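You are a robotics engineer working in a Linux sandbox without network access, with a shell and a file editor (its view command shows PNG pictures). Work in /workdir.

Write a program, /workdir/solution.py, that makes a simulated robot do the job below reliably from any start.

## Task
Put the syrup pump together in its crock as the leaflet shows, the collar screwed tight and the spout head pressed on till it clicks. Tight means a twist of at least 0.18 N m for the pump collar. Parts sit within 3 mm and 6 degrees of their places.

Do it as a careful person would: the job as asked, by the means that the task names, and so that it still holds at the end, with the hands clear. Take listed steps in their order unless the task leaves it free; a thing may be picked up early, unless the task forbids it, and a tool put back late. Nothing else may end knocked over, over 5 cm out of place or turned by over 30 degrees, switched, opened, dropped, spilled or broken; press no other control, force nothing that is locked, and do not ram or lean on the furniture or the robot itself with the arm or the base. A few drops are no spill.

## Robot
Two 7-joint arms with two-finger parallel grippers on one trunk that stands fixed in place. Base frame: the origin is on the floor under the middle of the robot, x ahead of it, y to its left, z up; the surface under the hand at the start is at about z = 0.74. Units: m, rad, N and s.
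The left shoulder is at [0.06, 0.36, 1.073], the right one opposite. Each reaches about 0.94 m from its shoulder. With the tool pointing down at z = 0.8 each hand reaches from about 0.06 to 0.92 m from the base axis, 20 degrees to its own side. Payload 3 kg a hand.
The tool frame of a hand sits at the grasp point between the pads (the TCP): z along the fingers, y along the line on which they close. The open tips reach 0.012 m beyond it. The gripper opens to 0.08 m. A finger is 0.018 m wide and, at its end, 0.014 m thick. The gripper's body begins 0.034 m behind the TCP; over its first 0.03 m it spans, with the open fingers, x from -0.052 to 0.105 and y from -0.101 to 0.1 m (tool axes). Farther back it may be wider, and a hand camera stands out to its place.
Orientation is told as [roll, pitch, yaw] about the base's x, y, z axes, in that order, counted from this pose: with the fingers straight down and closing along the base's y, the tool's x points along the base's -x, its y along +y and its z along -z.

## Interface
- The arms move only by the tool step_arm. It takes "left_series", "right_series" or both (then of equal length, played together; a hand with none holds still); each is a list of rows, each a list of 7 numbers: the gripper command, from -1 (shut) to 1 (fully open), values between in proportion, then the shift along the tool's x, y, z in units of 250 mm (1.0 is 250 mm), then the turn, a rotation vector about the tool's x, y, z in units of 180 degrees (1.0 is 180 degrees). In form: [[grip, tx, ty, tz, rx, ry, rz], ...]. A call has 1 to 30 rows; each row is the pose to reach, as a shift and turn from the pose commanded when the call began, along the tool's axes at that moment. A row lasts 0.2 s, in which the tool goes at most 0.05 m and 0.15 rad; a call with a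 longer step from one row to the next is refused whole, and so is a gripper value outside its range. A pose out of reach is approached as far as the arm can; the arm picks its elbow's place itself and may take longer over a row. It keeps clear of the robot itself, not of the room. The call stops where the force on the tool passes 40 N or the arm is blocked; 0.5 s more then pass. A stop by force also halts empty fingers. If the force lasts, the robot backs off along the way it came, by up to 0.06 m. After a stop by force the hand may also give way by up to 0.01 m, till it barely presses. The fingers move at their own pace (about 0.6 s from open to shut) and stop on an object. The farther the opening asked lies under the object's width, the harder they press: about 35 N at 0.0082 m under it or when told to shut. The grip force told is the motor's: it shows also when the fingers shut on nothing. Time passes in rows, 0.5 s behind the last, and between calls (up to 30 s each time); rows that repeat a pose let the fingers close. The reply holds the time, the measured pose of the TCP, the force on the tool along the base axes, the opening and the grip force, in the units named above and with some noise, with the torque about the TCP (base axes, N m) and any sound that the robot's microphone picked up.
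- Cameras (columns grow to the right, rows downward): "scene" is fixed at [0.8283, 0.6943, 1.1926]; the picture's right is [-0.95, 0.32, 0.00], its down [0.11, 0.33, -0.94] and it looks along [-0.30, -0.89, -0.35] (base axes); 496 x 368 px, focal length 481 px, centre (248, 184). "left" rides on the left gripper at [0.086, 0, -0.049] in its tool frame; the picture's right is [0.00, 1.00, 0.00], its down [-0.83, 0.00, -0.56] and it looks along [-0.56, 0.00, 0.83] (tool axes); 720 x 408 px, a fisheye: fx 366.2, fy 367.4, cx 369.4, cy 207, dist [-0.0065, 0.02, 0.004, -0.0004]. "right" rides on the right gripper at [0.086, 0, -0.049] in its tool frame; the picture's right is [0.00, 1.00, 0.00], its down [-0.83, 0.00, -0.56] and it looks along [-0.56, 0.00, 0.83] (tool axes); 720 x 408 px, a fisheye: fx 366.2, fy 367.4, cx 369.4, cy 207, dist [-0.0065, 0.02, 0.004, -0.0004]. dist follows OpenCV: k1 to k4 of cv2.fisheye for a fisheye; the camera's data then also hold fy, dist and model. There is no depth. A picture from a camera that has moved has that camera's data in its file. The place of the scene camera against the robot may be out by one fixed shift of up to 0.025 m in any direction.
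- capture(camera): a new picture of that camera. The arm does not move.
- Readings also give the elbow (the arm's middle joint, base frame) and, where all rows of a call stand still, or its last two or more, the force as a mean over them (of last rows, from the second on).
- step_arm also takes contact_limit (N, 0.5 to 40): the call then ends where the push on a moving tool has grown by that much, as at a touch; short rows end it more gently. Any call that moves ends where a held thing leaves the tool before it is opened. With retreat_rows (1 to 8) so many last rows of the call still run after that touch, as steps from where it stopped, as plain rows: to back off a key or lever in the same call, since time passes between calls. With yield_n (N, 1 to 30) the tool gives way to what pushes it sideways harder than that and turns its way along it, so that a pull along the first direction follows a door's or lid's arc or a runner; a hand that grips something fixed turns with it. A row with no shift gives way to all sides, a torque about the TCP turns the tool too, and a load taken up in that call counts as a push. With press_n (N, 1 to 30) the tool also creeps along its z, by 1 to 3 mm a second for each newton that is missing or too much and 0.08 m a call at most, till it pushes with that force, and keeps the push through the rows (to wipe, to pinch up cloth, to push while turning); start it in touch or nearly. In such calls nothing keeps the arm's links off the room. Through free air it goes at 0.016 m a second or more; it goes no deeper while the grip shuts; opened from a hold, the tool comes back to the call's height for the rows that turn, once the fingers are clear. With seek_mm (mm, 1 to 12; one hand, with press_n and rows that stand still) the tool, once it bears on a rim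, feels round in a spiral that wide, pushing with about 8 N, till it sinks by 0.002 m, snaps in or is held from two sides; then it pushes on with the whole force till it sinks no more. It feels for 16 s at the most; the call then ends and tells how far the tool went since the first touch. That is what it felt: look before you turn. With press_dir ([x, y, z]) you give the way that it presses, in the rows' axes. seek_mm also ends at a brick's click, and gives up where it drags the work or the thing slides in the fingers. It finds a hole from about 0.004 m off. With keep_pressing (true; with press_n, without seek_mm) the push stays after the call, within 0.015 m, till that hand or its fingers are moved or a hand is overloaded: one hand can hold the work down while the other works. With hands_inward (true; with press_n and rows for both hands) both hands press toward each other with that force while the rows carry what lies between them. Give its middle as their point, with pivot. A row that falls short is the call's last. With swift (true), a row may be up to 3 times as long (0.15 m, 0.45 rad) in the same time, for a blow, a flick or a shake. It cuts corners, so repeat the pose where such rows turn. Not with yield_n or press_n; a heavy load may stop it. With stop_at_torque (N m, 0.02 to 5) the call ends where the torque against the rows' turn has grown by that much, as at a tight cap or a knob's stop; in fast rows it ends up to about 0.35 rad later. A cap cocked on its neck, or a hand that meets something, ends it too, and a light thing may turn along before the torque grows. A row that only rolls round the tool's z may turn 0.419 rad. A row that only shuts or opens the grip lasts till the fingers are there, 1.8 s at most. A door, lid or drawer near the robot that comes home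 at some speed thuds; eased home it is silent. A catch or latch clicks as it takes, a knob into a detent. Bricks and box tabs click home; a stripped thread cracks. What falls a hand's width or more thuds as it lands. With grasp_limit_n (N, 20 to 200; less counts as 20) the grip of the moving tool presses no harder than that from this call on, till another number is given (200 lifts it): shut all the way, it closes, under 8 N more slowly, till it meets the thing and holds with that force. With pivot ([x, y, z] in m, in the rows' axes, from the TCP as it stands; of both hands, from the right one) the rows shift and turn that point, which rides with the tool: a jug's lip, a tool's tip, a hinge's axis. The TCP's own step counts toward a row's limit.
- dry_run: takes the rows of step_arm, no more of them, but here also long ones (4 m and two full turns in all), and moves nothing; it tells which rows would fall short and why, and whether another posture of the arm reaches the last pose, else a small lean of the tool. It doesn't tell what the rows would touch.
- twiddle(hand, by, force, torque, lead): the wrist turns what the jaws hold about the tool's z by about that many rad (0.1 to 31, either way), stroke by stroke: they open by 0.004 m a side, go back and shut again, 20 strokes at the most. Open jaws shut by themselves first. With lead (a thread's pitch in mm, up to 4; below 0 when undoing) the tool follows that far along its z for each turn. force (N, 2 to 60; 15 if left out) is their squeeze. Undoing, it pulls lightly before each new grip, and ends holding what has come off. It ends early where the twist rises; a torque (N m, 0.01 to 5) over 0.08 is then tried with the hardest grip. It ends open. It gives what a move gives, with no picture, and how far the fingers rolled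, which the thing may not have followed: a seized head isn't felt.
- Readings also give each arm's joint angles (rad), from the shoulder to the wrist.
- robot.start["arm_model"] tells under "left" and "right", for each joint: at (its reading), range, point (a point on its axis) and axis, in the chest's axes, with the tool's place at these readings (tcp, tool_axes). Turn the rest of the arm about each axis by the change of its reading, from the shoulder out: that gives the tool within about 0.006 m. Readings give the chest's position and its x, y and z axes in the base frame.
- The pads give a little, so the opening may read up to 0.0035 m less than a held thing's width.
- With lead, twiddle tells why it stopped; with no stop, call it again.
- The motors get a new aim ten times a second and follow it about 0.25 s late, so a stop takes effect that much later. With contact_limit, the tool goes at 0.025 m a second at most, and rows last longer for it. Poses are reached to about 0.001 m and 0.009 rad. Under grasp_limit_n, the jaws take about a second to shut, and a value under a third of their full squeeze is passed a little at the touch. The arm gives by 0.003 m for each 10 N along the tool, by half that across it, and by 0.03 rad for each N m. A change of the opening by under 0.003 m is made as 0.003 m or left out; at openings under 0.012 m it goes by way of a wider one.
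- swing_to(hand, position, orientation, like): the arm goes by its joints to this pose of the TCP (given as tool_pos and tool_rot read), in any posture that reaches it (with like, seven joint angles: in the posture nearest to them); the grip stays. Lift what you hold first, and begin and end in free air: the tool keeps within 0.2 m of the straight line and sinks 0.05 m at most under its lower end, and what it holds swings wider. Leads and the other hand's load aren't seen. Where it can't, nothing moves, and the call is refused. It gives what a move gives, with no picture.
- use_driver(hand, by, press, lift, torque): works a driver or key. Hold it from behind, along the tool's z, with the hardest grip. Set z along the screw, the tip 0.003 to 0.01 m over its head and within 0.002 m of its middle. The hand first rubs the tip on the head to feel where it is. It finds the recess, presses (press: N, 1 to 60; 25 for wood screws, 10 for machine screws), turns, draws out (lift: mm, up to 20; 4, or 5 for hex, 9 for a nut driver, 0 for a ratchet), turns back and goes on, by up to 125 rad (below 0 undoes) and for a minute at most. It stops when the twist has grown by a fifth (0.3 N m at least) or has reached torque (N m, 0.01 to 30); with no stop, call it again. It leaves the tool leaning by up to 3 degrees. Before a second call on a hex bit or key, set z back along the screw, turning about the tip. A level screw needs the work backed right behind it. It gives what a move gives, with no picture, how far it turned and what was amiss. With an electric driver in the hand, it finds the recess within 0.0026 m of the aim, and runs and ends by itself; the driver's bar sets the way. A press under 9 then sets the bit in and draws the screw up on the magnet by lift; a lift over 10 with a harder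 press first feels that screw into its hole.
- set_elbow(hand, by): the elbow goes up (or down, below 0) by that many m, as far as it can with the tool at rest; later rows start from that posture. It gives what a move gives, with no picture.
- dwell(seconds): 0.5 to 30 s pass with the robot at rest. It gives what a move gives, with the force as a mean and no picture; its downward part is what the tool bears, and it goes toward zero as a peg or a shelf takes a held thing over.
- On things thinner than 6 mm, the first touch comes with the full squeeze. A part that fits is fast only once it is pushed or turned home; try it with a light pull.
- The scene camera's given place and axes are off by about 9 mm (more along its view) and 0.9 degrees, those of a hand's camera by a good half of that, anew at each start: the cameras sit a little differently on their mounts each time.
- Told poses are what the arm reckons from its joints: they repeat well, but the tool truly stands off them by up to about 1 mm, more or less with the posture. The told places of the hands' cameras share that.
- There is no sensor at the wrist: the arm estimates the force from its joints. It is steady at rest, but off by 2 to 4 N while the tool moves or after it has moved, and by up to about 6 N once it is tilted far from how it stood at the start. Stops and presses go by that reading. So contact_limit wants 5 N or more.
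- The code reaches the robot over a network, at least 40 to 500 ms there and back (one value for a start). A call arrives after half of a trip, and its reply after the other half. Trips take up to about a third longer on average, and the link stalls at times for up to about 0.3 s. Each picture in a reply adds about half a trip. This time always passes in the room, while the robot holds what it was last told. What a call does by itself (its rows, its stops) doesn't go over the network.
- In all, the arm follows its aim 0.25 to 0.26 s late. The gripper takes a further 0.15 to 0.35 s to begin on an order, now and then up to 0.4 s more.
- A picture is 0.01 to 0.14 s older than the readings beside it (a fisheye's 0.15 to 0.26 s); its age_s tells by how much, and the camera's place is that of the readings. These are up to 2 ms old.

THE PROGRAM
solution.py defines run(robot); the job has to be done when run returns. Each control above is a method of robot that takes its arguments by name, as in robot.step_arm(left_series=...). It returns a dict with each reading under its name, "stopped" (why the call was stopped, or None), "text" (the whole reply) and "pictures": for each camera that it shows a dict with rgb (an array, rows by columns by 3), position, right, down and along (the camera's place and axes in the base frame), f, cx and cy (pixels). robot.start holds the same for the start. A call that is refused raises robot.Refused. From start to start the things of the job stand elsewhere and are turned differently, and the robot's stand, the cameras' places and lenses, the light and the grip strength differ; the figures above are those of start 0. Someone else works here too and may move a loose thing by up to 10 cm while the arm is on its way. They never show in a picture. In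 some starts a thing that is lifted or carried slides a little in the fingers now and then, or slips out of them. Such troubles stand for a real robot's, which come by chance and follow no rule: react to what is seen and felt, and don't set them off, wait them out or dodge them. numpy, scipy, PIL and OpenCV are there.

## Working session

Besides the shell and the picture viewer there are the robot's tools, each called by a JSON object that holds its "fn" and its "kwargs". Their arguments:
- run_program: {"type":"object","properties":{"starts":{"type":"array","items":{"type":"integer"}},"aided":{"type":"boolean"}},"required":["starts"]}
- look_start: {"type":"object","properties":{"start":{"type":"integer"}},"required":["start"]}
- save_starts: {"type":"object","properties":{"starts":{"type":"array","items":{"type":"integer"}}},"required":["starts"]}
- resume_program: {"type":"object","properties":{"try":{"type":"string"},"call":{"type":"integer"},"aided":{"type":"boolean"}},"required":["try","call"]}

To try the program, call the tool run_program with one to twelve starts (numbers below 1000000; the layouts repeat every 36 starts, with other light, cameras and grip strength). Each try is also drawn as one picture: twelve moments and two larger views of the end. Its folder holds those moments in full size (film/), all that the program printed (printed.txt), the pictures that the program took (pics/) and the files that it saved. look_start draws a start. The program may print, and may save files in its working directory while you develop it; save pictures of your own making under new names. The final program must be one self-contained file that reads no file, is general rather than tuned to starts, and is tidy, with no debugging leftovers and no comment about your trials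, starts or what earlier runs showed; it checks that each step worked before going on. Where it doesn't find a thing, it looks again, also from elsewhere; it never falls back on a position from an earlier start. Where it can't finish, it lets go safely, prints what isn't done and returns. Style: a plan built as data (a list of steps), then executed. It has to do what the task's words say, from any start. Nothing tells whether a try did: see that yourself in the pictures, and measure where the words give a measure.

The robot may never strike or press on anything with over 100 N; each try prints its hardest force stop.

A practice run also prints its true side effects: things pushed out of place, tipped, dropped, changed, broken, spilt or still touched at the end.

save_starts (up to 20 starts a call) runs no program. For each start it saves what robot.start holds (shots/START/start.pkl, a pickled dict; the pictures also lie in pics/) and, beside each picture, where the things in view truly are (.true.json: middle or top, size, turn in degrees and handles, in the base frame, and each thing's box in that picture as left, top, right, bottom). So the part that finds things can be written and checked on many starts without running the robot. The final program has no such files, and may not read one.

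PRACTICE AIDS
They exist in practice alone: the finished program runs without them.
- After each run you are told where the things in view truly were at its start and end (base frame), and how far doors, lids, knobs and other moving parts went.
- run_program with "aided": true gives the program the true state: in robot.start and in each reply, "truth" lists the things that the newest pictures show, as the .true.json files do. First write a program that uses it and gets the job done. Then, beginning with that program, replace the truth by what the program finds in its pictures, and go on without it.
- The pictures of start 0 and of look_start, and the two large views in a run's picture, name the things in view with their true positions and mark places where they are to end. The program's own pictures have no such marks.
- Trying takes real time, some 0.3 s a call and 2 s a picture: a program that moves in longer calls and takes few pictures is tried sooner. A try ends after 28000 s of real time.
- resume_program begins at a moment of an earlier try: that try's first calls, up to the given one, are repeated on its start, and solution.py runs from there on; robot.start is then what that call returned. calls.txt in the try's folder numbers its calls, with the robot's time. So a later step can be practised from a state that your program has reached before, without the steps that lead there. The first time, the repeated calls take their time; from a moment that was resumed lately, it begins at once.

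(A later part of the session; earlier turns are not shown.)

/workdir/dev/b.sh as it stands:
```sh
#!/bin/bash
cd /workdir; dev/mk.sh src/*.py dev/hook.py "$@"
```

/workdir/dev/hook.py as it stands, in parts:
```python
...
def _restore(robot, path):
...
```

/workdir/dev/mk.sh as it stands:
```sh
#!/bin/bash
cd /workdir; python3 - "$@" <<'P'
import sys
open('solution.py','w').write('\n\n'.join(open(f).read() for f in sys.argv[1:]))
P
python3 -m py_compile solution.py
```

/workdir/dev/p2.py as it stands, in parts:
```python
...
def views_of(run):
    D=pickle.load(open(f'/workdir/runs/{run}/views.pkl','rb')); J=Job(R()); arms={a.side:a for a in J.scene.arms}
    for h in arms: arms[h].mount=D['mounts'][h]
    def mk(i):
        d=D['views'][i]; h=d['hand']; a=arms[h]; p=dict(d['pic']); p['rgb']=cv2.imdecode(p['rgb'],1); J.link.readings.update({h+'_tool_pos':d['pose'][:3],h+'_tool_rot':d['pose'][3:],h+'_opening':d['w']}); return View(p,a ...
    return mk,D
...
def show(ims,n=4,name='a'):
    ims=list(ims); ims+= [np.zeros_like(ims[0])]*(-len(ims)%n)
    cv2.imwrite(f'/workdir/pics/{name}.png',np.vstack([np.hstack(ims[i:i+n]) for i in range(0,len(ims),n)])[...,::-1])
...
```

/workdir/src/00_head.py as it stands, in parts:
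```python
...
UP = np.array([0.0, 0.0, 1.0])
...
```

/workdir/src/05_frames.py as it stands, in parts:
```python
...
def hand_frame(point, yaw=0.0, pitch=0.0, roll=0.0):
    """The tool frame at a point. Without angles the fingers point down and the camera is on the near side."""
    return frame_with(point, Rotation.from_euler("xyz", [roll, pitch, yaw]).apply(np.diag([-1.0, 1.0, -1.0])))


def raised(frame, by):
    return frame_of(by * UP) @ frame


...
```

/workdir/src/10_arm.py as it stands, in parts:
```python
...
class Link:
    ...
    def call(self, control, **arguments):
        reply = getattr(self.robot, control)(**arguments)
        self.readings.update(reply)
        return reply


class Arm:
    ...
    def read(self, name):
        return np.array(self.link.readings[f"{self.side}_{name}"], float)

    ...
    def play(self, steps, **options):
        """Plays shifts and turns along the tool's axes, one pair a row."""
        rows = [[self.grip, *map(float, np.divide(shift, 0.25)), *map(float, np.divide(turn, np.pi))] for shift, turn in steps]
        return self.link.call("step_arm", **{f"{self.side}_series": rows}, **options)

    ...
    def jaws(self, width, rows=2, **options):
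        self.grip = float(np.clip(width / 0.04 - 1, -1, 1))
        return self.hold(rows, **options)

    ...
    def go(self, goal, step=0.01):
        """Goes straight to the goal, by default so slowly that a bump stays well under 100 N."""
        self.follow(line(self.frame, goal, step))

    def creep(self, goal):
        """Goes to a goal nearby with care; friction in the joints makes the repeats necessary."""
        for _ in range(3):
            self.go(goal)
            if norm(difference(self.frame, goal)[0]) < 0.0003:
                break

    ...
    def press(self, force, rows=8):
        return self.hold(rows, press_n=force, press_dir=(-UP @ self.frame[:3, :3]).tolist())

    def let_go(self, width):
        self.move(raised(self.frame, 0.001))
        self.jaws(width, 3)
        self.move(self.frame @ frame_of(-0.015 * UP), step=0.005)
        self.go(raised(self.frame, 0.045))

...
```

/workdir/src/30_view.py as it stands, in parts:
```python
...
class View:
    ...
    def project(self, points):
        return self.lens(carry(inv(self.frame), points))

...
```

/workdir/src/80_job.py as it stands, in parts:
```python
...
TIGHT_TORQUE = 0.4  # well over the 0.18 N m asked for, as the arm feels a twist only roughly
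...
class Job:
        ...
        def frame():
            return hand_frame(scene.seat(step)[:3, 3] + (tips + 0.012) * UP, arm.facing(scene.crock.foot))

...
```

```bash
cd /workdir; grep -n -E "STEP collar" runs/083_start2044/log.txt | head -2; awk '/STEP collar/{f=1} f' runs/083_start2044/log.txt | grep -v -E "room |found|first look|twiddle|stand " | cut -c1-170 | head -90
```

```text
124:[483|834|v72] STEP collar False
[483|834|v72] STEP collar False
[483|834|v72] grasp collar screw tight right 0.6934 1.605e-09 0 8.538e-07
[490|852|v73] confirm collar 0.7954 [0.5242, -0.1684, 0.74]
[496|862|v74] confirm collar 0.787 [0.524, -0.1681, 0.74]
[505|874|v74] holds collar 0.054
[507|876|v75] gripped collar [-0.3, -0.6, -0.0]
[508|878|v75] carry 0.9843 0.9843 7
[510|884|v75] holds collar 0.054
[512|885|v76] in hand 0.5265 [0.0, -0.0, -0.0] [0.0, -0.0, 0.0] 0.3925 [0.1, -0.2, 1.0]
[512|885|v76] held collar
[512|885|v76] crock 0.7958 [0.5, 0.8, 0.0]
[515|887|v77] in hand 0.5129 [0.1, -0.1, -0.0] [-0.0, -0.0, 0.0] 0.4894 [0.1, -0.1, 0.2]
[515|887|v77] held collar
[515|887|v77] crock 0.8108 [-0.3, -0.1, 0.0]
[519|897|v77]   stop step_arm stopped in row 30 (right hand): the force on the tool changed by as much as was asked; the commanded pose now  None [0.6716, 0.036, 0.9067] 
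[519|897|v77] lowered collar 0.4787 [-0.4, 0.2]
[520|898|v77] holds collar 0.054
[535|925|v79] crock 0.7565 [-0.3, -0.9, 0.0]
[535|925|v79] on seat collar 0.7901 [-0.2, -0.1, 9.0] [-0.0, 0.0, 0.0]
[540|934|v80] crock 0.7396 [-0.2, -0.3, 0.0]
[576|1111|v80]   stop step_arm stopped in row 7 (left hand): the torque grew by the amount asked; the commanded pose is now the measured one None [0.6727, 0.037, 0.8969] 
[576|1111|v80] tight stopped in row 7 (left hand): the torque grew by the amount asked; the commanded pose is now the measured one [0.0, 0.0, -0.2]
[578|1114|v80]   stop step_arm stopped in row 3 (left hand): the torque grew by the amount asked; the commanded pose is now the measured one None [0.6729, 0.037, 0.8968] 
[578|1114|v80] tight stopped in row 3 (left hand): the torque grew by the amount asked; the commanded pose is now the measured one [0.1, -0.1, 0.0]
[592|1138|v82] crock 0.7546 [1.5, 3.2, 0.0]
[592|1138|v82] on seat collar 0.7857 [0.2, 0.1, 1.2] [3.2, -1.3, 0.0]
[592|1138|v82] STEP portion ring False
[603|1192|v82] holds crock 0.0542
[604|1194|v82] slide [-1.6, 0.0, -13.1]
[605|1198|v82] slide [0.7, 0.5, -13.9]
[616|1215|v82] STEP portion ring True
[672|1279|v96] crock 0.8261 [-0.4, 0.1, 0.0]
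[681|1300|v98] crock 0.7607 [-0.1, -0.4, 0.0]
[681|1300|v98] on seat portion ring 0 [0.0, 0.3, 4.0] [0.1, -0.0, -0.0]
[681|1300|v98] candidate portion ring 0.8224 [0.8226, 0.0273, 0.7474] 0
[701|1350|v102] examined portion ring 0.8756 [0.8224, 0.0267, 0.7474] 0
[711|1372|v104] crock 0.7633 [-0.0, 0.2, 0.0]
[711|1372|v104] on seat collar 0.7822 [0.357, 0.0396, 1.465] [3.7, -1.2, -0.0]
[711|1372|v104] STEP portion ring False
[711|1372|v104] grasp portion ring set down left 3.776 0.06501 28.65 28.65
[717|1392|v105] confirm portion ring 0.9115 [0.8222, 0.0272, 0.74]
[723|1402|v106] confirm portion ring 0.8684 [0.8221, 0.0275, 0.74]
[732|1414|v106] holds portion ring 0.0246
[734|1416|v107] gripped portion ring [-0.2, -0.3, -0.1]
[735|1418|v107] carry 0.9724 0.9724 47
[738|1431|v107] holds portion ring 0.0246
[740|1432|v108] in hand 0.6887 [-0.0, 0.0, -0.0] [-0.0, -0.0, 0.0] 0.5918 [0.2529, -0.1287, 1.0505]
[740|1432|v108] held portion ring
[740|1432|v108] crock 0.838 [-0.3, 0.1, 0.0]
[743|1434|v109] in hand 0.5812 [0.0, -0.0, 0.0] [0.0, -0.0, -0.0] 0.5796 [0.1, -0.1, 0.2]
[743|1434|v109] held portion ring
[743|1434|v109] crock 0.8416 [0.1, -0.0, 0.0]
[747|1443|v109]   stop step_arm stopped in row 23 (left hand): the force on the tool changed by as much as was asked; the commanded pose now l None [0.6475, 0.0124, 0.911
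[748|1444|v109]   stop step_arm stopped in row 3 (left hand): the force on the tool changed by as much as was asked; the commanded pose now li None [0.6475, 0.0125, 0.911
[748|1444|v109] lowered portion ring 2.725 [-0.4, -0.1]
[749|1445|v109] holds portion ring 0.0246
[763|1471|v111] crock 0.7548 [0.2, -0.0, 0.0]
[763|1471|v111] on seat portion ring 0.7125 [1.6, 0.9, 2.0] [3.8, 0.6, -0.0]
[763|1471|v111] TROUBLE the portion ring is not in its place
[769|1480|v111] STEP portion ring True
[825|1545|v125] crock 0.7792 [-0.1, -0.3, 0.0]
[834|1565|v127] crock 0.7561 [-0.2, -0.3, 0.0]
[834|1565|v127] on seat portion ring 0.734 [1.5, 0.9, 2.0] [4.2, 0.3, -0.0]
[844|1584|v129] crock 0.7628 [0.1, 0.2, 0.0]
[844|1584|v129] on seat portion ring 0.7222 [1.7, 0.7, 1.6] [3.7, -0.1, -0.0]
[844|1584|v129] STEP spout head False
[849|1590|v130] crock 0.7894 [0.3, -0.2, 0.0]
[849|1590|v130] label 130 0.9899
[849|1590|v130] grasp spout head click on right 0.603 1.655e-08 0 1.909e-06
[856|1606|v131] confirm spout head 0.7186 [0.4409, -0.022, 0.74]
[862|1616|v132] confirm spout head 0.6795 [0.4407, -0.0216, 0.74]
[871|1628|v132] holds spout head 0.0347
[873|1630|v133] gripped spout head [-0.3, -0.1, -0.0]
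[874|1632|v133] carry 0.9778 0.9778 22
[876|1639|v133] holds spout head 0.0346
[878|1640|v134] in hand 0.2331 [0.0, -0.2, 0.1] [-0.0, -0.1, 0.0] 0.3347 [-0.1, 0.0, 1.0]
[878|1640|v134] held spout head
[878|1640|v134] crock 0.8101 [-0.1, 0.6, 0.0]
[881|1643|v135] in hand 0.2972 [0.1, -0.0, 0.0] [0.0, -0.0, -0.0] 0.2652 [0.0, 0.2, 1.0]
[881|1643|v135] held spout head
[881|1643|v135] crock 0.7768 [-0.1, 0.4, 0.0]
[885|1648|v135]   stop step_arm stopped in row 6 (right hand): the force on the tool changed by as much as was asked; the commanded pose now l None [0.6488, 0.0134, 0.950
[885|1648|v135] lowered spout head 1.19 [0.3, 0.1]
[886|1649|v135] holds spout head 0.0346
[887|1651|v135] press 10 [0.6495, 0.014, 0.9479] None
[888|1654|v135]   stop step_arm None snap [0.6497, 0.0142, 0.9417] [-1.3, -0.6, 18.8] 0.0346
[888|1654|v135] press 20 [0.6497, 0.0142, 0.9417] snap
[903|1679|v137] crock 0.7748 [-0.2, -0.8, 0.0]
[903|1679|v137] on seat spout head 0.6568 [1.0, 1.2, 2.4] [-0.1, 0.8, -0.4]
[903|1679|v137] TROUBLE the spout head is not in its place
```

View /workdir/runs/083_start2044/film.png

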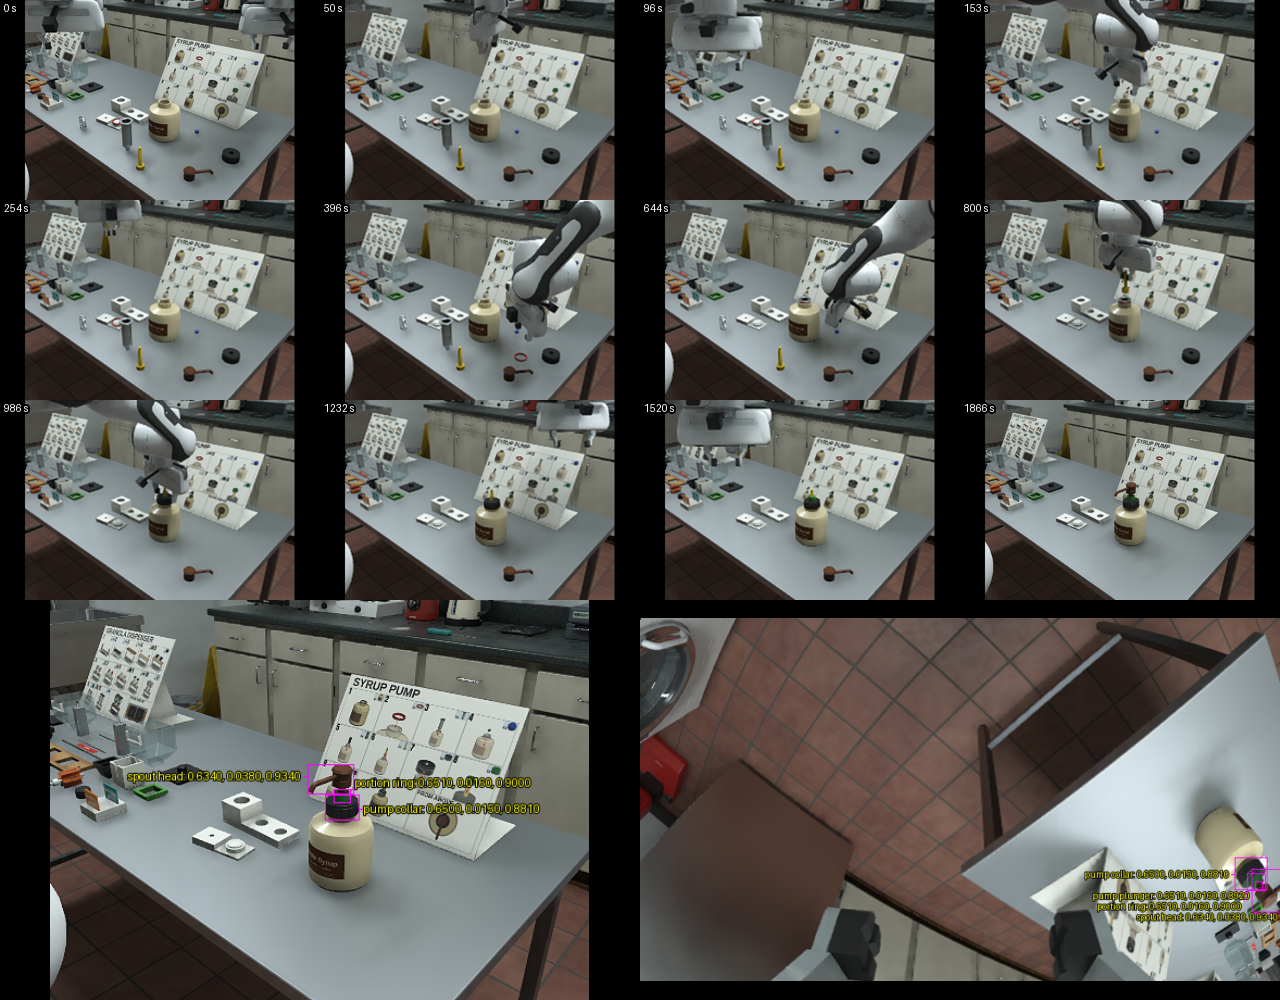

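```bash
cd /workdir; grep -E "on seat|twiddle|tight|pushed|lowered|inside|passed its|twiddle" runs/083_start2044/log.txt | cut -c1-230 | head -40; echo; sed -n '/^\[540|/,/^\[583|/p' runs/083_start2044/trace.txt | cut -c1-200; for s in 2016 2023 2030 2037 2051; do grep -E "on seat (collar|barrel|neck|plunger)" runs/083_start$s/log.txt | cut -d' ' -f4- | tr '\n' '|' | sed 's/, /,/g'; echo; done
```

```text
[227|419|v40]   stop step_arm stopped in row 1 (right hand): the force on the tool passed its limit at 40 N (the readings are from after the None [0.5342, -0.075, 0.7532] [1.9, -0.4, 2.0] 0.018
[240|435|v42] lowered neck seal 0.7024 [-0.1, 0.1]
[281|502|v45] on seat neck seal 0.8063 [0.4, 0.9, 2.1] [0.1, 1.2, -135.5]
[315|564|v50] lowered barrel 0.4428 [-0.2, -0.7]
[332|592|v51] pushed 0.4
[343|611|v53] on seat barrel 0.6833 [1.1, -0.3, 0.5] [-0.1, 0.7, -0.0]
[377|671|v58] lowered ball 1.292 [-0.5, -0.6]
[388|689|v59] inside ball 3.164 0
[423|743|v64] lowered spring 0.9397 [0.6, -0.6]
[433|757|v65] inside spring 2.073 0.4259
[468|812|v70] lowered plunger -0.8177 [0.4, 0.2]
[483|834|v72] on seat plunger 0.6863 [0.1, 0.6, 0.5] [-0.2, 0.0, -0.0]
[483|834|v72] grasp collar screw tight right 0.6934 1.605e-09 0 8.538e-07
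[519|897|v77] lowered collar 0.4787 [-0.4, 0.2]
[535|925|v79] on seat collar 0.7901 [-0.2, -0.1, 9.0] [-0.0, 0.0, 0.0]
[552|955|v80] twiddle 3.002 None [0.6713, 0.0356, 0.9052]
[555|980|v80] twiddle 3.002 None [0.6714, 0.0352, 0.9028]
[559|1006|v80] twiddle 3.002 None [0.6713, 0.0352, 0.9015]
[563|1034|v80] twiddle 3.002 None [0.6711, 0.0348, 0.9013]
[567|1059|v80] twiddle 3.002 None [0.6714, 0.0347, 0.8987]
[569|1082|v80] twiddle 3.002 None [0.6714, 0.0352, 0.8977]
[573|1104|v80]   stop twiddle the twist at the wrist rose to the torque asked for None [0.6713, 0.0357, 0.8969] [-0.8, -0.4, 3.2] 0.0684
[573|1104|v80] twiddle 0.733 the twist at the wrist rose to the torque asked for [0.6713, 0.0357, 0.8969]
[576|1111|v80] tight stopped in row 7 (left hand): the torque grew by the amount asked; the commanded pose is now the measured one [0.0, 0.0, -0.2]
[578|1114|v80] tight stopped in row 3 (left hand): the torque grew by the amount asked; the commanded pose is now the measured one [0.1, -0.1, 0.0]
[592|1138|v82] on seat collar 0.7857 [0.2, 0.1, 1.2] [3.2, -1.3, 0.0]
[681|1300|v98] on seat portion ring 0 [0.0, 0.3, 4.0] [0.1, -0.0, -0.0]
[711|1372|v104] on seat collar 0.7822 [0.357, 0.0396, 1.465] [3.7, -1.2, -0.0]
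[748|1444|v109] lowered portion ring 2.725 [-0.4, -0.1]
[763|1471|v111] on seat portion ring 0.7125 [1.6, 0.9, 2.0] [3.8, 0.6, -0.0]
[834|1565|v127] on seat portion ring 0.734 [1.5, 0.9, 2.0] [4.2, 0.3, -0.0]
[844|1584|v129] on seat portion ring 0.7222 [1.7, 0.7, 1.6] [3.7, -0.1, -0.0]
[885|1648|v135] lowered spout head 1.19 [0.3, 0.1]
[903|1679|v137] on seat spout head 0.6568 [1.0, 1.2, 2.4] [-0.1, 0.8, -0.4]
[974|1776|v153] on seat spout head 0.6606 [0.9, 1.2, 2.3] [-0.1, 1.0, -0.3]
[1014|1829|v159] lowered spout head 0.1857 [1.0, 0.6]
[1031|1857|v161] on seat spout head 0.6742 [1.0, 0.6, 2.3] [-0.5, 0.8, -0.4]

neck seal 0.7622 [-0.8,-0.5,0.5] [-0.9,-0.4,-134.0]|barrel 0.6619 [0.3,-0.5,0.4] [-1.2,0.0,0.0]|plunger 0.6508 [-0.83,0.081,0.7336] [0.1,0.0,-0.0]|collar 0.7947 [0.1,0.3,9.0] [0.8,-0.5,0.0]|collar 0.753 [-0.2,0.2,-0.3] [-0.1,0.3,0.0]|
neck seal 0.7563 [-0.3131,-0.1896,1.3897] [-1.1,0.9,179.5]|barrel 0.6382 [-0.4,-0.1,0.7] [2.1,1.8,0.0]|plunger 0.687 [-0.5913,0.0413,0.874] [-0.0,-0.1,-0.0]|collar 0.7853 [-0.0,-0.1,9.1] [-0.1,-0.1,0.0]|collar 0.7803 [0.0,-0.1,-0.4] [-0.0,-0.1,0.0]|
neck seal 0.7187 [0.0,0.1,1.6] [-0.2,-1.1,-134.5]|barrel 0 [-0.7,-0.2,-4.4] [-2.6,0.6,-0.0]|neck seal 0.7443 [-0.1,-0.1,2.0] [-0.3,-0.8,-134.5]|barrel 0.5524 [0.5,0.1,0.6] [-1.5,-0.4,0.0]|plunger 0.667 [-0.3972,-0.1153,1.1445] [-0.2,0.1,0.0]|collar 0.7144 [-0.0,0.1,9.2] [0.6,0.1,0.0]|collar 0.7562 [0.0,0.1,-0.1] [0.4,0.3,-0.0]|
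neck seal 0.8682 [-0.5,0.0,1.6] [-4.5,-1.8,179.5]|barrel 0.7211 [-0.7,0.6,0.6] [0.3,-0.3,-0.0]|plunger 0.784 [-0.5,-0.4,0.4] [-0.1,0.0,-0.0]|collar 0.8252 [-0.1,-0.1,9.3] [-0.3,-0.3,-0.0]|collar 0.8314 [-0.1,-0.0,0.0] [-0.1,0.2,0.0]|
neck seal 0.8271 [0.8,0.6,1.9] [1.6,0.9,-134.5]|barrel 0.746 [0.4,0.2,0.3] [-1.3,-0.1,0.0]|plunger 0.7194 [0.5,-0.4,0.6] [-0.1,0.3,-0.0]|collar 0.8101 [-0.1,0.2,8.9] [0.1,0.2,-0.0]|collar 0.8334 [-0.0,0.2,-0.2] [0.1,0.4,0.0]|collar 0.8524 [0.0,0.2,-0.2] [0.2,0.2,0.0]|collar 0.8421 [0.1,0.2,-0.4] [0.2,0.1,-0.0]|
```

```bash
cd /workdir; grep -E "^\[(5[4-8][0-9])\|" runs/083_start2044/trace.txt | sed 's/, /,/g; s/step_arm/s/' | cut -c1-170 | grep -v -E "^\[5(4[0-6]|8[2-9])"; for s in 2016 2023 2030 2037 2051; do grep -E "\] twiddle" runs/083_start$s/log.txt | awk '{s+=$3; z=$NF} END{print s, z}'; done; cat > /tmp/a.py <<'E'
exec(open('/workdir/dev/p2.py').read().split("if __name__")[0])
mk,D=views_of('083_start2044')
def crop(v,p,half=0.045,size=380):
    c=v.project(np.array(p)); z=size/2/(half/norm(v.frame[:3,3]-p)*366)
    M=np.array([[-z,0,size/2+z*c[0]],[0,-z,size/2+z*c[1]]]); return cv2.warpAffine(v.rgb,M,(size,size),flags=cv2.INTER_CUBIC)
show([crop(mk(i),(0.672,0.036,0.878)) for i in (44,45,52,53,78,79,81,82)],4)
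E
python3 /tmp/a.py
```

```text
[547|943.3] s 1  l [0.6719,0.0339,0.9058] [0.0,0.0,-0.988] [-0.5,-1.2,2.1] 0.076 0.1 Mz 0.1  
[548|944.1] s 1  l [0.6711,0.0349,0.906] [0.0,0.0,-0.988] [-0.5,-1.2,1.9] 0.076 0.2 Mz 0.1  
[549|944.9] s 1  l [0.6721,0.0338,0.9058] [0.0,0.0,-0.988] [0.0,-1.2,0.4] 0.076 0.0 Mz 0.07  
[550|945.7] s 1  l [0.6714,0.0349,0.9061] [0.0,0.0,-0.988] [-0.5,-0.3,2.1] 0.076 0.0 Mz 0.02  
[551|946.5] s 1  l [0.6714,0.035,0.906] [0.0,0.0,-0.996] [-1.8,-1.0,1.9] 0.076 0.0 Mz 0.05  
[552|955.0] twiddle 0  l [0.6713,0.0356,0.9052] [0.0,0.0,2.29] [0.5,0.3,0.1] 0.0667 0.1 Mz -0.02  
[553|960.8] s 26  l [0.6716,0.0342,0.9048] [-0.002,0.0,-0.986] [0.0,-0.2,1.7] 0.0757 0.0 Mz 0.05  
[554|961.5] s 1  l [0.6716,0.0346,0.9045] [-0.002,0.002,-0.988] [0.2,0.4,2.4] 0.0757 0.1 Mz 0.05  
[555|980.3] twiddle 0  l [0.6714,0.0352,0.9028] [-0.002,0.004,2.309] [-0.8,-1.7,2.3] 0.069 0.0 Mz 0.1  
[556|985.9] s 25  l [0.6723,0.0348,0.9036] [0.0,0.001,-0.983] [-1.6,-1.8,0.7] 0.076 0.1 Mz 0.13  
[557|986.7] s 1  l [0.6714,0.0342,0.9031] [0.002,0.002,-0.993] [0.8,-0.9,3.0] 0.076 0.0 Mz 0.12  
[558|987.5] s 1  l [0.6715,0.0344,0.9029] [0.0,0.002,-0.993] [0.7,-1.0,3.1] 0.076 0.1 Mz 0.11  
[559|1006.2] twiddle 0  l [0.6713,0.0352,0.9015] [0.0,0.004,2.31] [-1.2,-0.5,0.5] 0.0693 0.1 Mz 0.07  
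[560|1011.8] s 25  l [0.6723,0.0344,0.902] [-0.009,0.002,-0.986] [-1.7,0.2,1.0] 0.0763 0.0 Mz 0.14  
[561|1012.6] s 1  l [0.6716,0.0345,0.9008] [0.005,0.004,-0.988] [-0.1,-0.6,2.4] 0.0763 0.0 Mz 0.12  
[562|1013.4] s 1  l [0.6714,0.0346,0.9017] [0.0,-0.003,-0.997] [-0.6,-0.1,1.6] 0.0763 0.1 Mz 0.09  
[563|1033.7] twiddle 0  l [0.6711,0.0348,0.9013] [0.0,0.001,-2.943] [-0.4,-1.7,1.6] 0.0676 0.1 Mz 0.1  
[564|1037.7] s 17  l [0.6722,0.0344,0.9003] [-0.004,-0.002,-0.984] [-1.3,-2.2,0.7] 0.0756 0.2 Mz 0.1  
[565|1038.5] s 1  l [0.6712,0.0347,0.9003] [0.002,0.006,-0.997] [-0.6,0.1,1.2] 0.0756 0.2 Mz 0.04  
[566|1039.3] s 1  l [0.6716,0.0344,0.9001] [0.003,-0.007,-0.988] [-0.2,-0.9,3.0] 0.0756 0.0 Mz 0.1  
[567|1058.6] twiddle 0  l [0.6714,0.0347,0.8987] [-0.002,0.011,2.323] [-0.3,-2.5,0.8] 0.0685 0.1 Mz 0.12  
[568|1064.2] s 25  l [0.6716,0.0343,0.8988] [0.0,0.003,-0.986] [1.1,-0.7,2.1] 0.0755 0.0 Mz 0.04  
[569|1082.5] twiddle 0  l [0.6714,0.0352,0.8977] [0.005,-0.007,2.314] [-1.5,-0.3,1.2] 0.0693 0.0 Mz -0.02  
[570|1088.1] s 25  l [0.6723,0.0346,0.8976] [-0.002,0.0,-0.989] [-2.2,-0.8,2.4] 0.0763 0.1 Mz -0.05  
[571|1088.9] s 1  l [0.6711,0.0348,0.8973] [-0.002,0.0,-0.993] [-1.1,0.4,1.8] 0.0763 0.1 Mz -0.04  
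[572|1089.7] s 1  l [0.6722,0.0347,0.8965] [-0.003,0.002,-0.993] [-1.5,1.1,1.4] 0.0763 0.0 Mz -0.06  
[573|1104.2] twiddle 0  l [0.6713,0.0357,0.8969] [-0.005,-0.005,-1.203] [-0.8,-0.4,3.2] 0.0684 0.2 Mz 0.1 the twist at the wrist rose to the torque asked for 
[574|1106.0] s 4 grasp_limit_n=200 l [0.67,0.0341,0.8975] [-0.007,-0.004,-1.203] [-5.3,-0.1,5.6] 0.0533 25.9 Mz 0.13  
[575|1108.2] s 8 press_n=28 l [0.67,0.034,0.8972] [0.0,-0.007,-1.201] [-10.9,2.5,27.2] 0.0534 26.0 Mz 0.18  
[576|1110.8] s 30 press_n=28 stop_at_torque=0.4 l [0.6727,0.037,0.8969] [0.004,-0.007,-1.288] [-2.8,-0.3,5.8] 0.0535 26.1 Mz -0.2 stopped in row 7 (left hand): the torque
[577|1113.0] s 8 press_n=28 l [0.6728,0.0369,0.8968] [0.007,-0.01,-1.286] [-10.4,4.6,29.6] 0.0535 25.8 Mz -0.14  
[578|1114.1] s 20 press_n=28 stop_at_torque=0.4 l [0.6729,0.037,0.8968] [0.007,-0.014,-1.29] [-5.9,-0.6,7.8] 0.0535 26.1 Mz 0.0 stopped in row 3 (left hand): the torque g
[579|1114.9] s 1  l [0.6729,0.037,0.8968] [0.007,-0.013,-1.29] [-3.9,-1.4,5.1] 0.0535 26.2 Mz 0.02  
[580|1116.5] s 3  l [0.6732,0.0368,0.8974] [0.007,-0.013,-1.29] [0.8,-1.2,1.3] 0.0765 0.0 Mz -0.02  
[581|1117.8] s 3  l [0.6731,0.0369,0.9122] [0.007,-0.014,-1.29] [0.7,-0.6,0.5] 0.0765 0.1 Mz 0.1  
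18.693 0.8962]
18.553 0.8974]
18.728 0.8981]
18.832 0.8968]
18.728 0.8973]
```

View /workdir/pics/a.png

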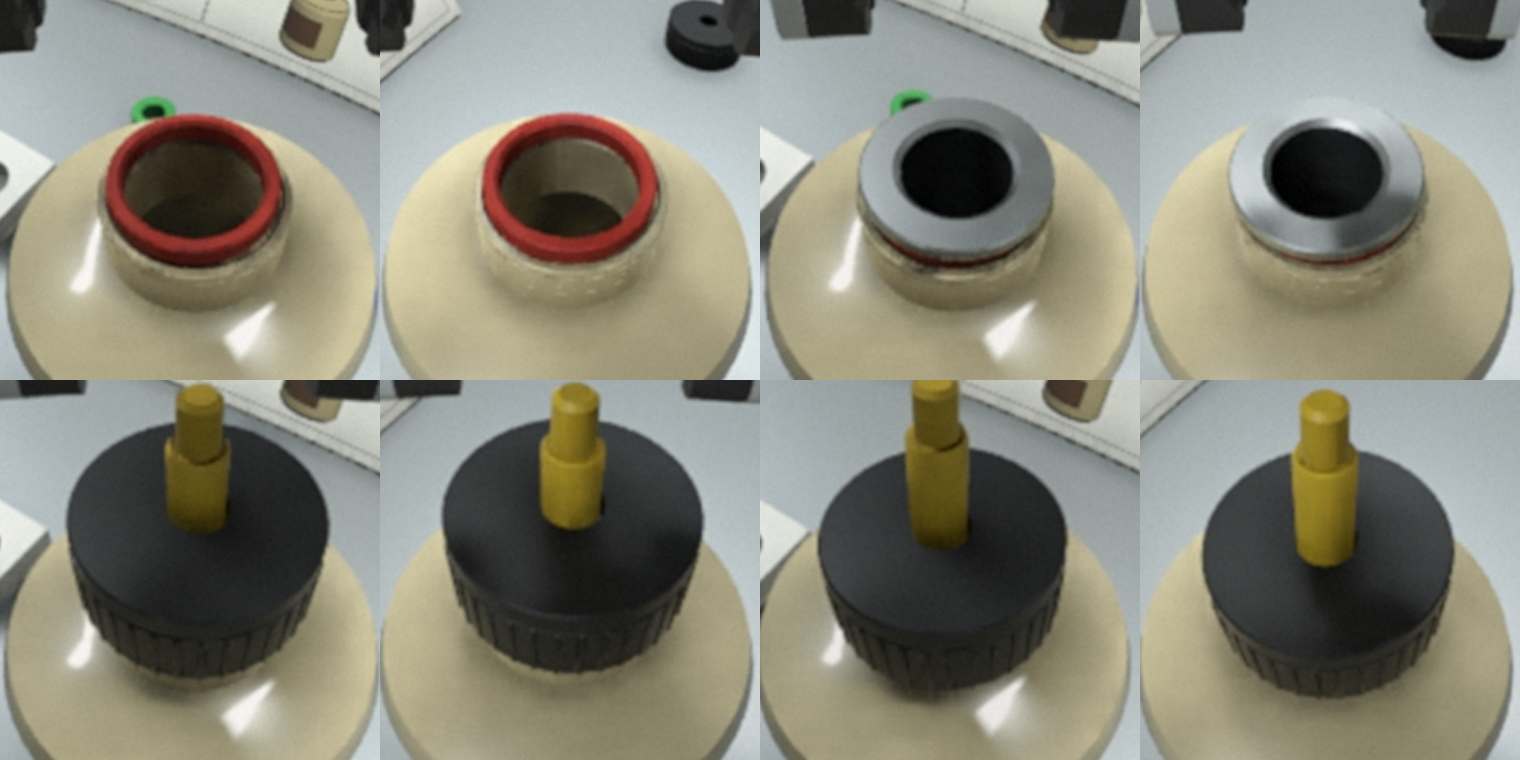

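```bash
cd /workdir; grep -n -E "^ *(57[0-9]) " runs/083_start2044/calls.txt | cut -c1-120; cat > dev/x22.py <<'E'
def run(robot):
    J, _ = _restore(robot, '/workdir/runs/083_start2044/state_483.pkl'); S = J.scene; arm = S.arms[0]; arm.grip = 0.7
    def tell(tag):
        r = J.link.call('capture', camera='left'); r2 = J.link.call('capture', camera='scene')
        T = {t['name']: t for t in r['truth'] + r2['truth']}
        print(tag, arm.read('wrist_force'), arm.read('moment'), arm.opening, *[f"\n   {n} {t['centre']} {t['tilt']} {t['yaw']}" for n, t in T.items() if n in ('neck seal', 'pump barrel', 'pump collar', 'pump plunger', 'syrup crock')])
    tell('start')
    arm.jaws(0, 4, grasp_limit_n=200); tell('shut')
    for rows in (30, 20):
        arm.press(28); tell('pressed')
        arm.play([(np.zeros(3), 0.02 * (row + 1) * UP) for row in range(rows)], press_n=28, stop_at_torque=TIGHT_TORQUE); tell('turned')
    arm.let_go(0.076); tell('free')
E
dev/b.sh dev/x22.py
```

```text
570:570 1088.1 s step_arm
571:571 1088.9 s step_arm
572:572 1089.7 s step_arm
573:573 1104.2 s twiddle
574:574 1106.0 s step_arm
575:575 1108.2 s step_arm
576:576 1110.8 s step_arm
577:577 1113.0 s step_arm
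578:578 1114.1 s step_arm
579:579 1114.9 s step_arm
```

{"fn": "resume_program", "kwargs": {"try": "083_start2044", "call": 573, "aided": true}}

```text
start 2044: the program crashed; ended at 1105 s after 2 calls; force stops 1, the hardest at 40 N; side effects: sy plunger is still touched; picture: runs/084_start2044/film.png
truly, at the start (base frame, m): neck seal middle [0.744, 0.21, 0.759], turned -127.0 degrees; pump barrel middle [0.587, 0.163, 0.796], turned -115.0 degrees; valve ball middle [0.677, -0.086, 0.748], turned 125.0 degrees; pump spring middle [0.728, 0.337, 0.765], turned -67.0 degrees; pump plunger middle [0.489, 0.119, 0.779], turned -63.0 degrees; portion ring middle [0.822, 0.027, 0.747], turned -61.0 degrees; pump collar middle [0.523, -0.168, 0.752], turned 147.0 degrees; spout head middle [0.444, -0.05, 0.755], turned 7.0 degrees; syrup pump leaflet middle [0.902, -0.155, 0.873], turned -134.0 degrees; syrup crock middle [0.672, 0.035, 0.809], turned -135.0 degrees; valve rest middle [0.763, 0.235, 0.75], turned -127.0 degrees
truly, at the end (base frame, m): pump plunger middle [0.669, 0.036, 0.892], turned 17.0 degrees; portion ring middle [0.822, 0.027, 0.747], turned -61.0 degrees; pump collar middle [0.668, 0.035, 0.881], turned 157.0 degrees; spout head middle [0.444, -0.05, 0.755], turned 7.0 degrees; syrup crock middle [0.668, 0.035, 0.809], turned -136.0 degrees; drying block middle [0.831, 0.166, 0.765], turned -135.0 degrees; valve rest middle [0.763, 0.235, 0.75], turned -127.0 degrees; syrup pump leaflet middle [0.902, -0.155, 0.873], turned -134.0 degrees
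Traceback (most recent call last):
  File "solution.py", line 2042, in run
    tell('start')
    ~~~~^^^^^^^^^
  File "solution.py", line 2039, in tell
    r = J.link.call('capture', camera='left'); r2 = J.link.call('capture', camera='scene')
                                                    ~~~~~~~~~~~^^^^^^^^^^^^^^^^^^^^^^^^^^^
  File "solution.py", line 1987, in _logged
    _G['views'].append(dict(pic=p, hand=h, pose=np.r_[L[h + '_tool_pos'], L[h + '_tool_rot']], w=L[h + '_opening'], q=L[h + '_joint angles'], T={k: v for k, v in _G['T'].items()}, n=_G['n']))
                                                      ~^^^^^^^^^^^^^^^^^
KeyError: 'scene_tool_pos'
```

```bash
cd /workdir; cat > dev/x22.py <<'E'
def run(robot):
    J, _ = _restore(robot, '/workdir/runs/083_start2044/state_483.pkl'); S = J.scene; arm = S.arms[0]; arm.grip = 0.9
    def tell(tag):
        r = J.link.call('capture', camera='left'); r2 = robot.capture(camera='scene')
        T = {t['name']: t for t in r['truth'] + r2['truth']}
        print(tag, arm.frame[:3, 3], *[f"| {n[-6:]} {t['centre']} {t['tilt']} {t['yaw']}".replace(', ', ',') for n, t in T.items() if n in ('neck seal', 'pump barrel', 'pump collar', 'pump plunger', 'syrup crock')])
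    tell('start')
    grip = hand_frame((0.6716, 0.0345, 0.9060), -0.988); above = 0.009
    for k in range(8):
        arm.creep(grip)
        reply = J.link.call("twiddle", hand=arm.side, by=3.0, force=30, torque=0.08, lead=3)
        sunk = 0.003 * reply["fingers rolled"] / (2 * np.pi)
        grip, above = raised(grip, -np.clip(above, 0, sunk)), above - sunk
        tell(str(reply["fingers rolled"]))
        if reply['stopped']: break
E
dev/b.sh dev/x22.py
```

```text
(no output)
```

{"fn": "resume_program", "kwargs": {"try": "083_start2044", "call": 551, "aided": true}}

```text
start 2044: the program ran to its end; ended at 1103 s after 42 calls; force stops 1, the hardest at 40 N; side effects: none; picture: runs/085_start2044/film.png
truly, at the start (base frame, m): neck seal middle [0.744, 0.21, 0.759], turned -127.0 degrees; pump barrel middle [0.587, 0.163, 0.796], turned -115.0 degrees; valve ball middle [0.677, -0.086, 0.748], turned 125.0 degrees; pump spring middle [0.728, 0.337, 0.765], turned -67.0 degrees; pump plunger middle [0.489, 0.119, 0.779], turned -63.0 degrees; portion ring middle [0.822, 0.027, 0.747], turned -61.0 degrees; pump collar middle [0.523, -0.168, 0.752], turned 147.0 degrees; spout head middle [0.444, -0.05, 0.755], turned 7.0 degrees; syrup pump leaflet middle [0.902, -0.155, 0.873], turned -134.0 degrees; syrup crock middle [0.672, 0.035, 0.809], turned -135.0 degrees; valve rest middle [0.763, 0.235, 0.75], turned -127.0 degrees
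truly, at the end (base frame, m): pump plunger middle [0.672, 0.036, 0.89], turned 29.0 degrees; portion ring middle [0.822, 0.027, 0.747], turned -61.0 degrees; pump collar middle [0.671, 0.035, 0.879], turned 170.0 degrees; spout head middle [0.444, -0.05, 0.755], turned 7.0 degrees; syrup crock middle [0.671, 0.035, 0.809], turned -135.0 degrees; drying block middle [0.831, 0.166, 0.765], turned -135.0 degrees; valve rest middle [0.763, 0.235, 0.75], turned -127.0 degrees; syrup pump leaflet middle [0.902, -0.155, 0.873], turned -134.0 degrees
start [0.6714 0.0353 0.906 ] | k seal [0.672,0.035,0.879] 0 73.0 | barrel [0.673,0.035,0.83] 0 111.0 | lunger [0.673,0.036,0.89] 1 27.0 | collar [0.672,0.035,0.888] 0 170.0 |  crock [0.672,0.035,0.809] 0 -135.0
3.002 [0.6713 0.0353 0.9045] | k seal [0.672,0.035,0.879] 0 74.0 | barrel [0.672,0.035,0.83] 0 113.0 | lunger [0.672,0.036,0.89] 0 29.0 | collar [0.672,0.035,0.887] 0 -1.0 |  crock [0.672,0.035,0.809] 0 -135.0
3.002 [0.6717 0.0349 0.9029] | k seal [0.672,0.035,0.879] 0 74.0 | barrel [0.672,0.035,0.83] 0 113.0 | lunger [0.672,0.036,0.89] 0 29.0 | collar [0.671,0.035,0.886] 0 -174.0 |  crock [0.671,0.035,0.809] 0 -135.0
3.002 [0.6711 0.0351 0.9016] | k seal [0.672,0.035,0.879] 0 74.0 | barrel [0.672,0.035,0.83] 0 113.0 | lunger [0.672,0.036,0.89] 0 29.0 | collar [0.671,0.035,0.884] 0 15.0 |  crock [0.671,0.035,0.809] 0 -135.0
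3.002 [0.6716 0.0346 0.9011] | k seal [0.672,0.035,0.879] 0 74.0 | barrel [0.672,0.035,0.83] 0 113.0 | lunger [0.672,0.036,0.89] 0 29.0 | collar [0.671,0.035,0.883] 0 -157.0 |  crock [0.671,0.035,0.809] 0 -135.0
3.002 [0.6708 0.0347 0.8984] | k seal [0.672,0.035,0.879] 0 74.0 | barrel [0.672,0.035,0.83] 0 113.0 | lunger [0.672,0.036,0.89] 0 29.0 | collar [0.671,0.035,0.881] 0 31.0 |  crock [0.671,0.035,0.809] 0 -135.0
3.002 [0.6707 0.0353 0.8977] | k seal [0.672,0.035,0.879] 0 74.0 | barrel [0.672,0.035,0.83] 0 113.0 | lunger [0.672,0.036,0.89] 0 29.0 | collar [0.671,0.035,0.88] 0 -141.0 |  crock [0.671,0.035,0.809] 0 -135.0
0.716 [0.671  0.0353 0.8979] | k seal [0.672,0.035,0.879] 0 74.0 | barrel [0.672,0.035,0.829] 0 113.0 | lunger [0.672,0.036,0.89] 0 29.0 | collar [0.671,0.035,0.879] 0 170.0 |  crock [0.671,0.035,0.809] 0 -135.0
```

```bash
cd /workdir; cat > dev/x22.py <<'E'
def run(robot):
    J, _ = _restore(robot, '/workdir/runs/083_start2044/state_483.pkl'); S = J.scene; arm = S.arms[0]; arm.grip = 0.7
    def tell(tag):
        r = J.link.call('capture', camera='left'); r2 = robot.capture(camera='scene')
        T = {t['name']: t for t in r['truth'] + r2['truth']}
        print(tag, arm.frame[:3, 3], *[f"| {n[-6:]} {t['centre']} {t['tilt']} {t['yaw']}".replace(', ', ',') for n, t in T.items() if n in ('neck seal', 'pump barrel', 'pump collar', 'pump plunger', 'syrup crock')])
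    tell('start')
    arm.let_go(0.076); tell('free')
    arm.go(hand_frame(S.crock.foot + [-0.06, 0.08, 0.2], -0.988, -0.5)); tell('aside')
E
dev/b.sh dev/x22.py
```

```text
(no output)
```

{"fn": "resume_program", "kwargs": {"try": "083_start2044", "call": 573, "aided": true}}

```text
start 2044: the program ran to its end; ended at 1113 s after 11 calls; force stops 0; side effects: none; picture: runs/086_start2044/film.png
truly, at the start (base frame, m): neck seal middle [0.744, 0.21, 0.759], turned -127.0 degrees; pump barrel middle [0.587, 0.163, 0.796], turned -115.0 degrees; valve ball middle [0.677, -0.086, 0.748], turned 125.0 degrees; pump spring middle [0.728, 0.337, 0.765], turned -67.0 degrees; pump plunger middle [0.489, 0.119, 0.779], turned -63.0 degrees; portion ring middle [0.822, 0.027, 0.747], turned -61.0 degrees; pump collar middle [0.523, -0.168, 0.752], turned 147.0 degrees; spout head middle [0.444, -0.05, 0.755], turned 7.0 degrees; syrup pump leaflet middle [0.902, -0.155, 0.873], turned -134.0 degrees; syrup crock middle [0.672, 0.035, 0.809], turned -135.0 degrees; valve rest middle [0.763, 0.235, 0.75], turned -127.0 degrees
truly, at the end (base frame, m): pump plunger middle [0.669, 0.036, 0.892], turned 17.0 degrees; portion ring middle [0.822, 0.027, 0.747], turned -61.0 degrees; pump collar middle [0.668, 0.035, 0.881], turned 157.0 degrees; spout head middle [0.444, -0.05, 0.755], turned 7.0 degrees; syrup crock middle [0.668, 0.035, 0.809], turned -136.0 degrees; valve rest middle [0.763, 0.235, 0.75], turned -127.0 degrees; drying block middle [0.831, 0.166, 0.765], turned -135.0 degrees; syrup pump leaflet middle [0.902, -0.155, 0.873], turned -134.0 degrees
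start [0.6714 0.0357 0.8969] | lunger [0.669,0.036,0.892] 1 17.0 | collar [0.668,0.035,0.881] 4 157.0 |  crock [0.668,0.035,0.809] 0 -136.0
free [0.6713 0.0353 0.9573] | lunger [0.669,0.036,0.892] 1 17.0 | collar [0.668,0.035,0.881] 4 157.0 |  crock [0.668,0.035,0.809] 0 -136.0
aside [0.6117 0.115  0.9404] | lunger [0.669,0.036,0.892] 1 17.0 | collar [0.668,0.035,0.881] 4 157.0 |  crock [0.668,0.035,0.809] 0 -136.0
```

```bash
cd /workdir; cat > dev/x22.py <<'E'
def run(robot):
    J, _ = _restore(robot, '/workdir/runs/083_start2044/state_483.pkl'); S = J.scene; arm = S.arms[0]; arm.grip = 0.9
    def tell(tag):
        r = J.link.call('capture', camera='left'); r2 = robot.capture(camera='scene')
        T = {t['name']: t for t in r['truth'] + r2['truth']}
        print(tag, arm.frame[:3, 3], *[f"| {n[-6:]} {t['centre']} {t['tilt']} {t['yaw']}".replace(', ', ',') for n, t in T.items() if n in ('neck seal', 'pump barrel', 'pump collar', 'pump plunger', 'syrup crock')])
    grip = hand_frame((0.668, 0.0345, 0.8985), -0.988)
    for by in [-3.0] * 6 + [3.0] * 8:
        arm.creep(grip)
        reply = J.link.call("twiddle", hand=arm.side, by=by, force=30, lead=3 * np.sign(by), **({'torque': 0.08} if by > 0 else {}))
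        grip = raised(grip, -0.003 * np.sign(by) * abs(reply["fingers rolled"]) / (2 * np.pi))
        tell(f'{reply["fingers rolled"]} {reply["stopped"]} {reply.get("heard")}')
        if reply['stopped'] and by > 0: break
E
dev/b.sh dev/x22.py
```

```text
(no output)
```

{"fn": "resume_program", "kwargs": {"try": "083_start2044", "call": 573, "aided": true}}

```text
start 2044: the program crashed; ended at 1191 s after 22 calls; force stops 1, the hardest at 47 N; side effects: sy collar is still touched; picture: runs/087_start2044/film.png
truly, at the start (base frame, m): neck seal middle [0.744, 0.21, 0.759], turned -127.0 degrees; pump barrel middle [0.587, 0.163, 0.796], turned -115.0 degrees; valve ball middle [0.677, -0.086, 0.748], turned 125.0 degrees; pump spring middle [0.728, 0.337, 0.765], turned -67.0 degrees; pump plunger middle [0.489, 0.119, 0.779], turned -63.0 degrees; portion ring middle [0.822, 0.027, 0.747], turned -61.0 degrees; pump collar middle [0.523, -0.168, 0.752], turned 147.0 degrees; spout head middle [0.444, -0.05, 0.755], turned 7.0 degrees; syrup pump leaflet middle [0.902, -0.155, 0.873], turned -134.0 degrees; syrup crock middle [0.672, 0.035, 0.809], turned -135.0 degrees; valve rest middle [0.763, 0.235, 0.75], turned -127.0 degrees
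truly, at the end (base frame, m): pump plunger middle [0.625, 0.041, 0.898], turned -47.0 degrees; portion ring middle [0.822, 0.027, 0.747], turned -61.0 degrees; pump collar middle [0.624, 0.039, 0.887], turned 94.0 degrees; spout head middle [0.444, -0.05, 0.755], turned 7.0 degrees; syrup crock middle [0.632, 0.028, 0.817], turned 162.0 degrees; drying block middle [0.831, 0.166, 0.765], turned -135.0 degrees; valve rest middle [0.763, 0.235, 0.75], turned -127.0 degrees; syrup pump leaflet middle [0.902, -0.155, 0.873], turned -134.0 degrees
-3.002 None None [0.6673 0.0306 0.8998] | lunger [0.667,0.03,0.892] 1 172.0 | collar [0.668,0.031,0.881] 4 -48.0 |  crock [0.668,0.031,0.809] 0 19.0
-3.002 None None [0.6648 0.0427 0.9008] | lunger [0.663,0.043,0.892] 1 -14.0 | collar [0.661,0.043,0.881] 4 126.0 |  crock [0.661,0.043,0.809] 0 -166.0
-0.367 the grip shut on nothing None [0.6786 0.0298 0.9018] | lunger [0.643,0.032,0.892] 0 -26.0 | collar [0.642,0.032,0.882] 3 115.0 |  crock [0.643,0.032,0.81] 1 -178.0
Traceback (most recent call last):
  File "solution.py", line 2044, in run
    arm.creep(grip)
    ~~~~~~~~~^^^^^^
  File "solution.py", line 218, in creep
    self.go(goal)
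    ~~~~~~~^^^^^^
  File "solution.py", line 213, in go
    self.follow(line(self.frame, goal, step))
    ~~~~~~~~~~~^^^^^^^^^^^^^^^^^^^^^^^^^^^^^^
  File "solution.py", line 209, in follow
    self.check(self.move(part[-1]) if stopped == FELL_SHORT else stopped)
    ~~~~~~~~~~^^^^^^^^^^^^^^^^^^^^^^^^^^^^^^^^^^^^^^^^^^^^^^^^^^^^^^^^^^^
  File "solution.py", line 203, in check
    raise Trouble(f"the {self.side} arm stopped: {stopped}")
<run_path>.Trouble: the left arm stopped: stopped in row 1 (left hand): the force on the tool passed its limit at 47 N (the readings are from after the stop); the commanded pose is now the measured one
```

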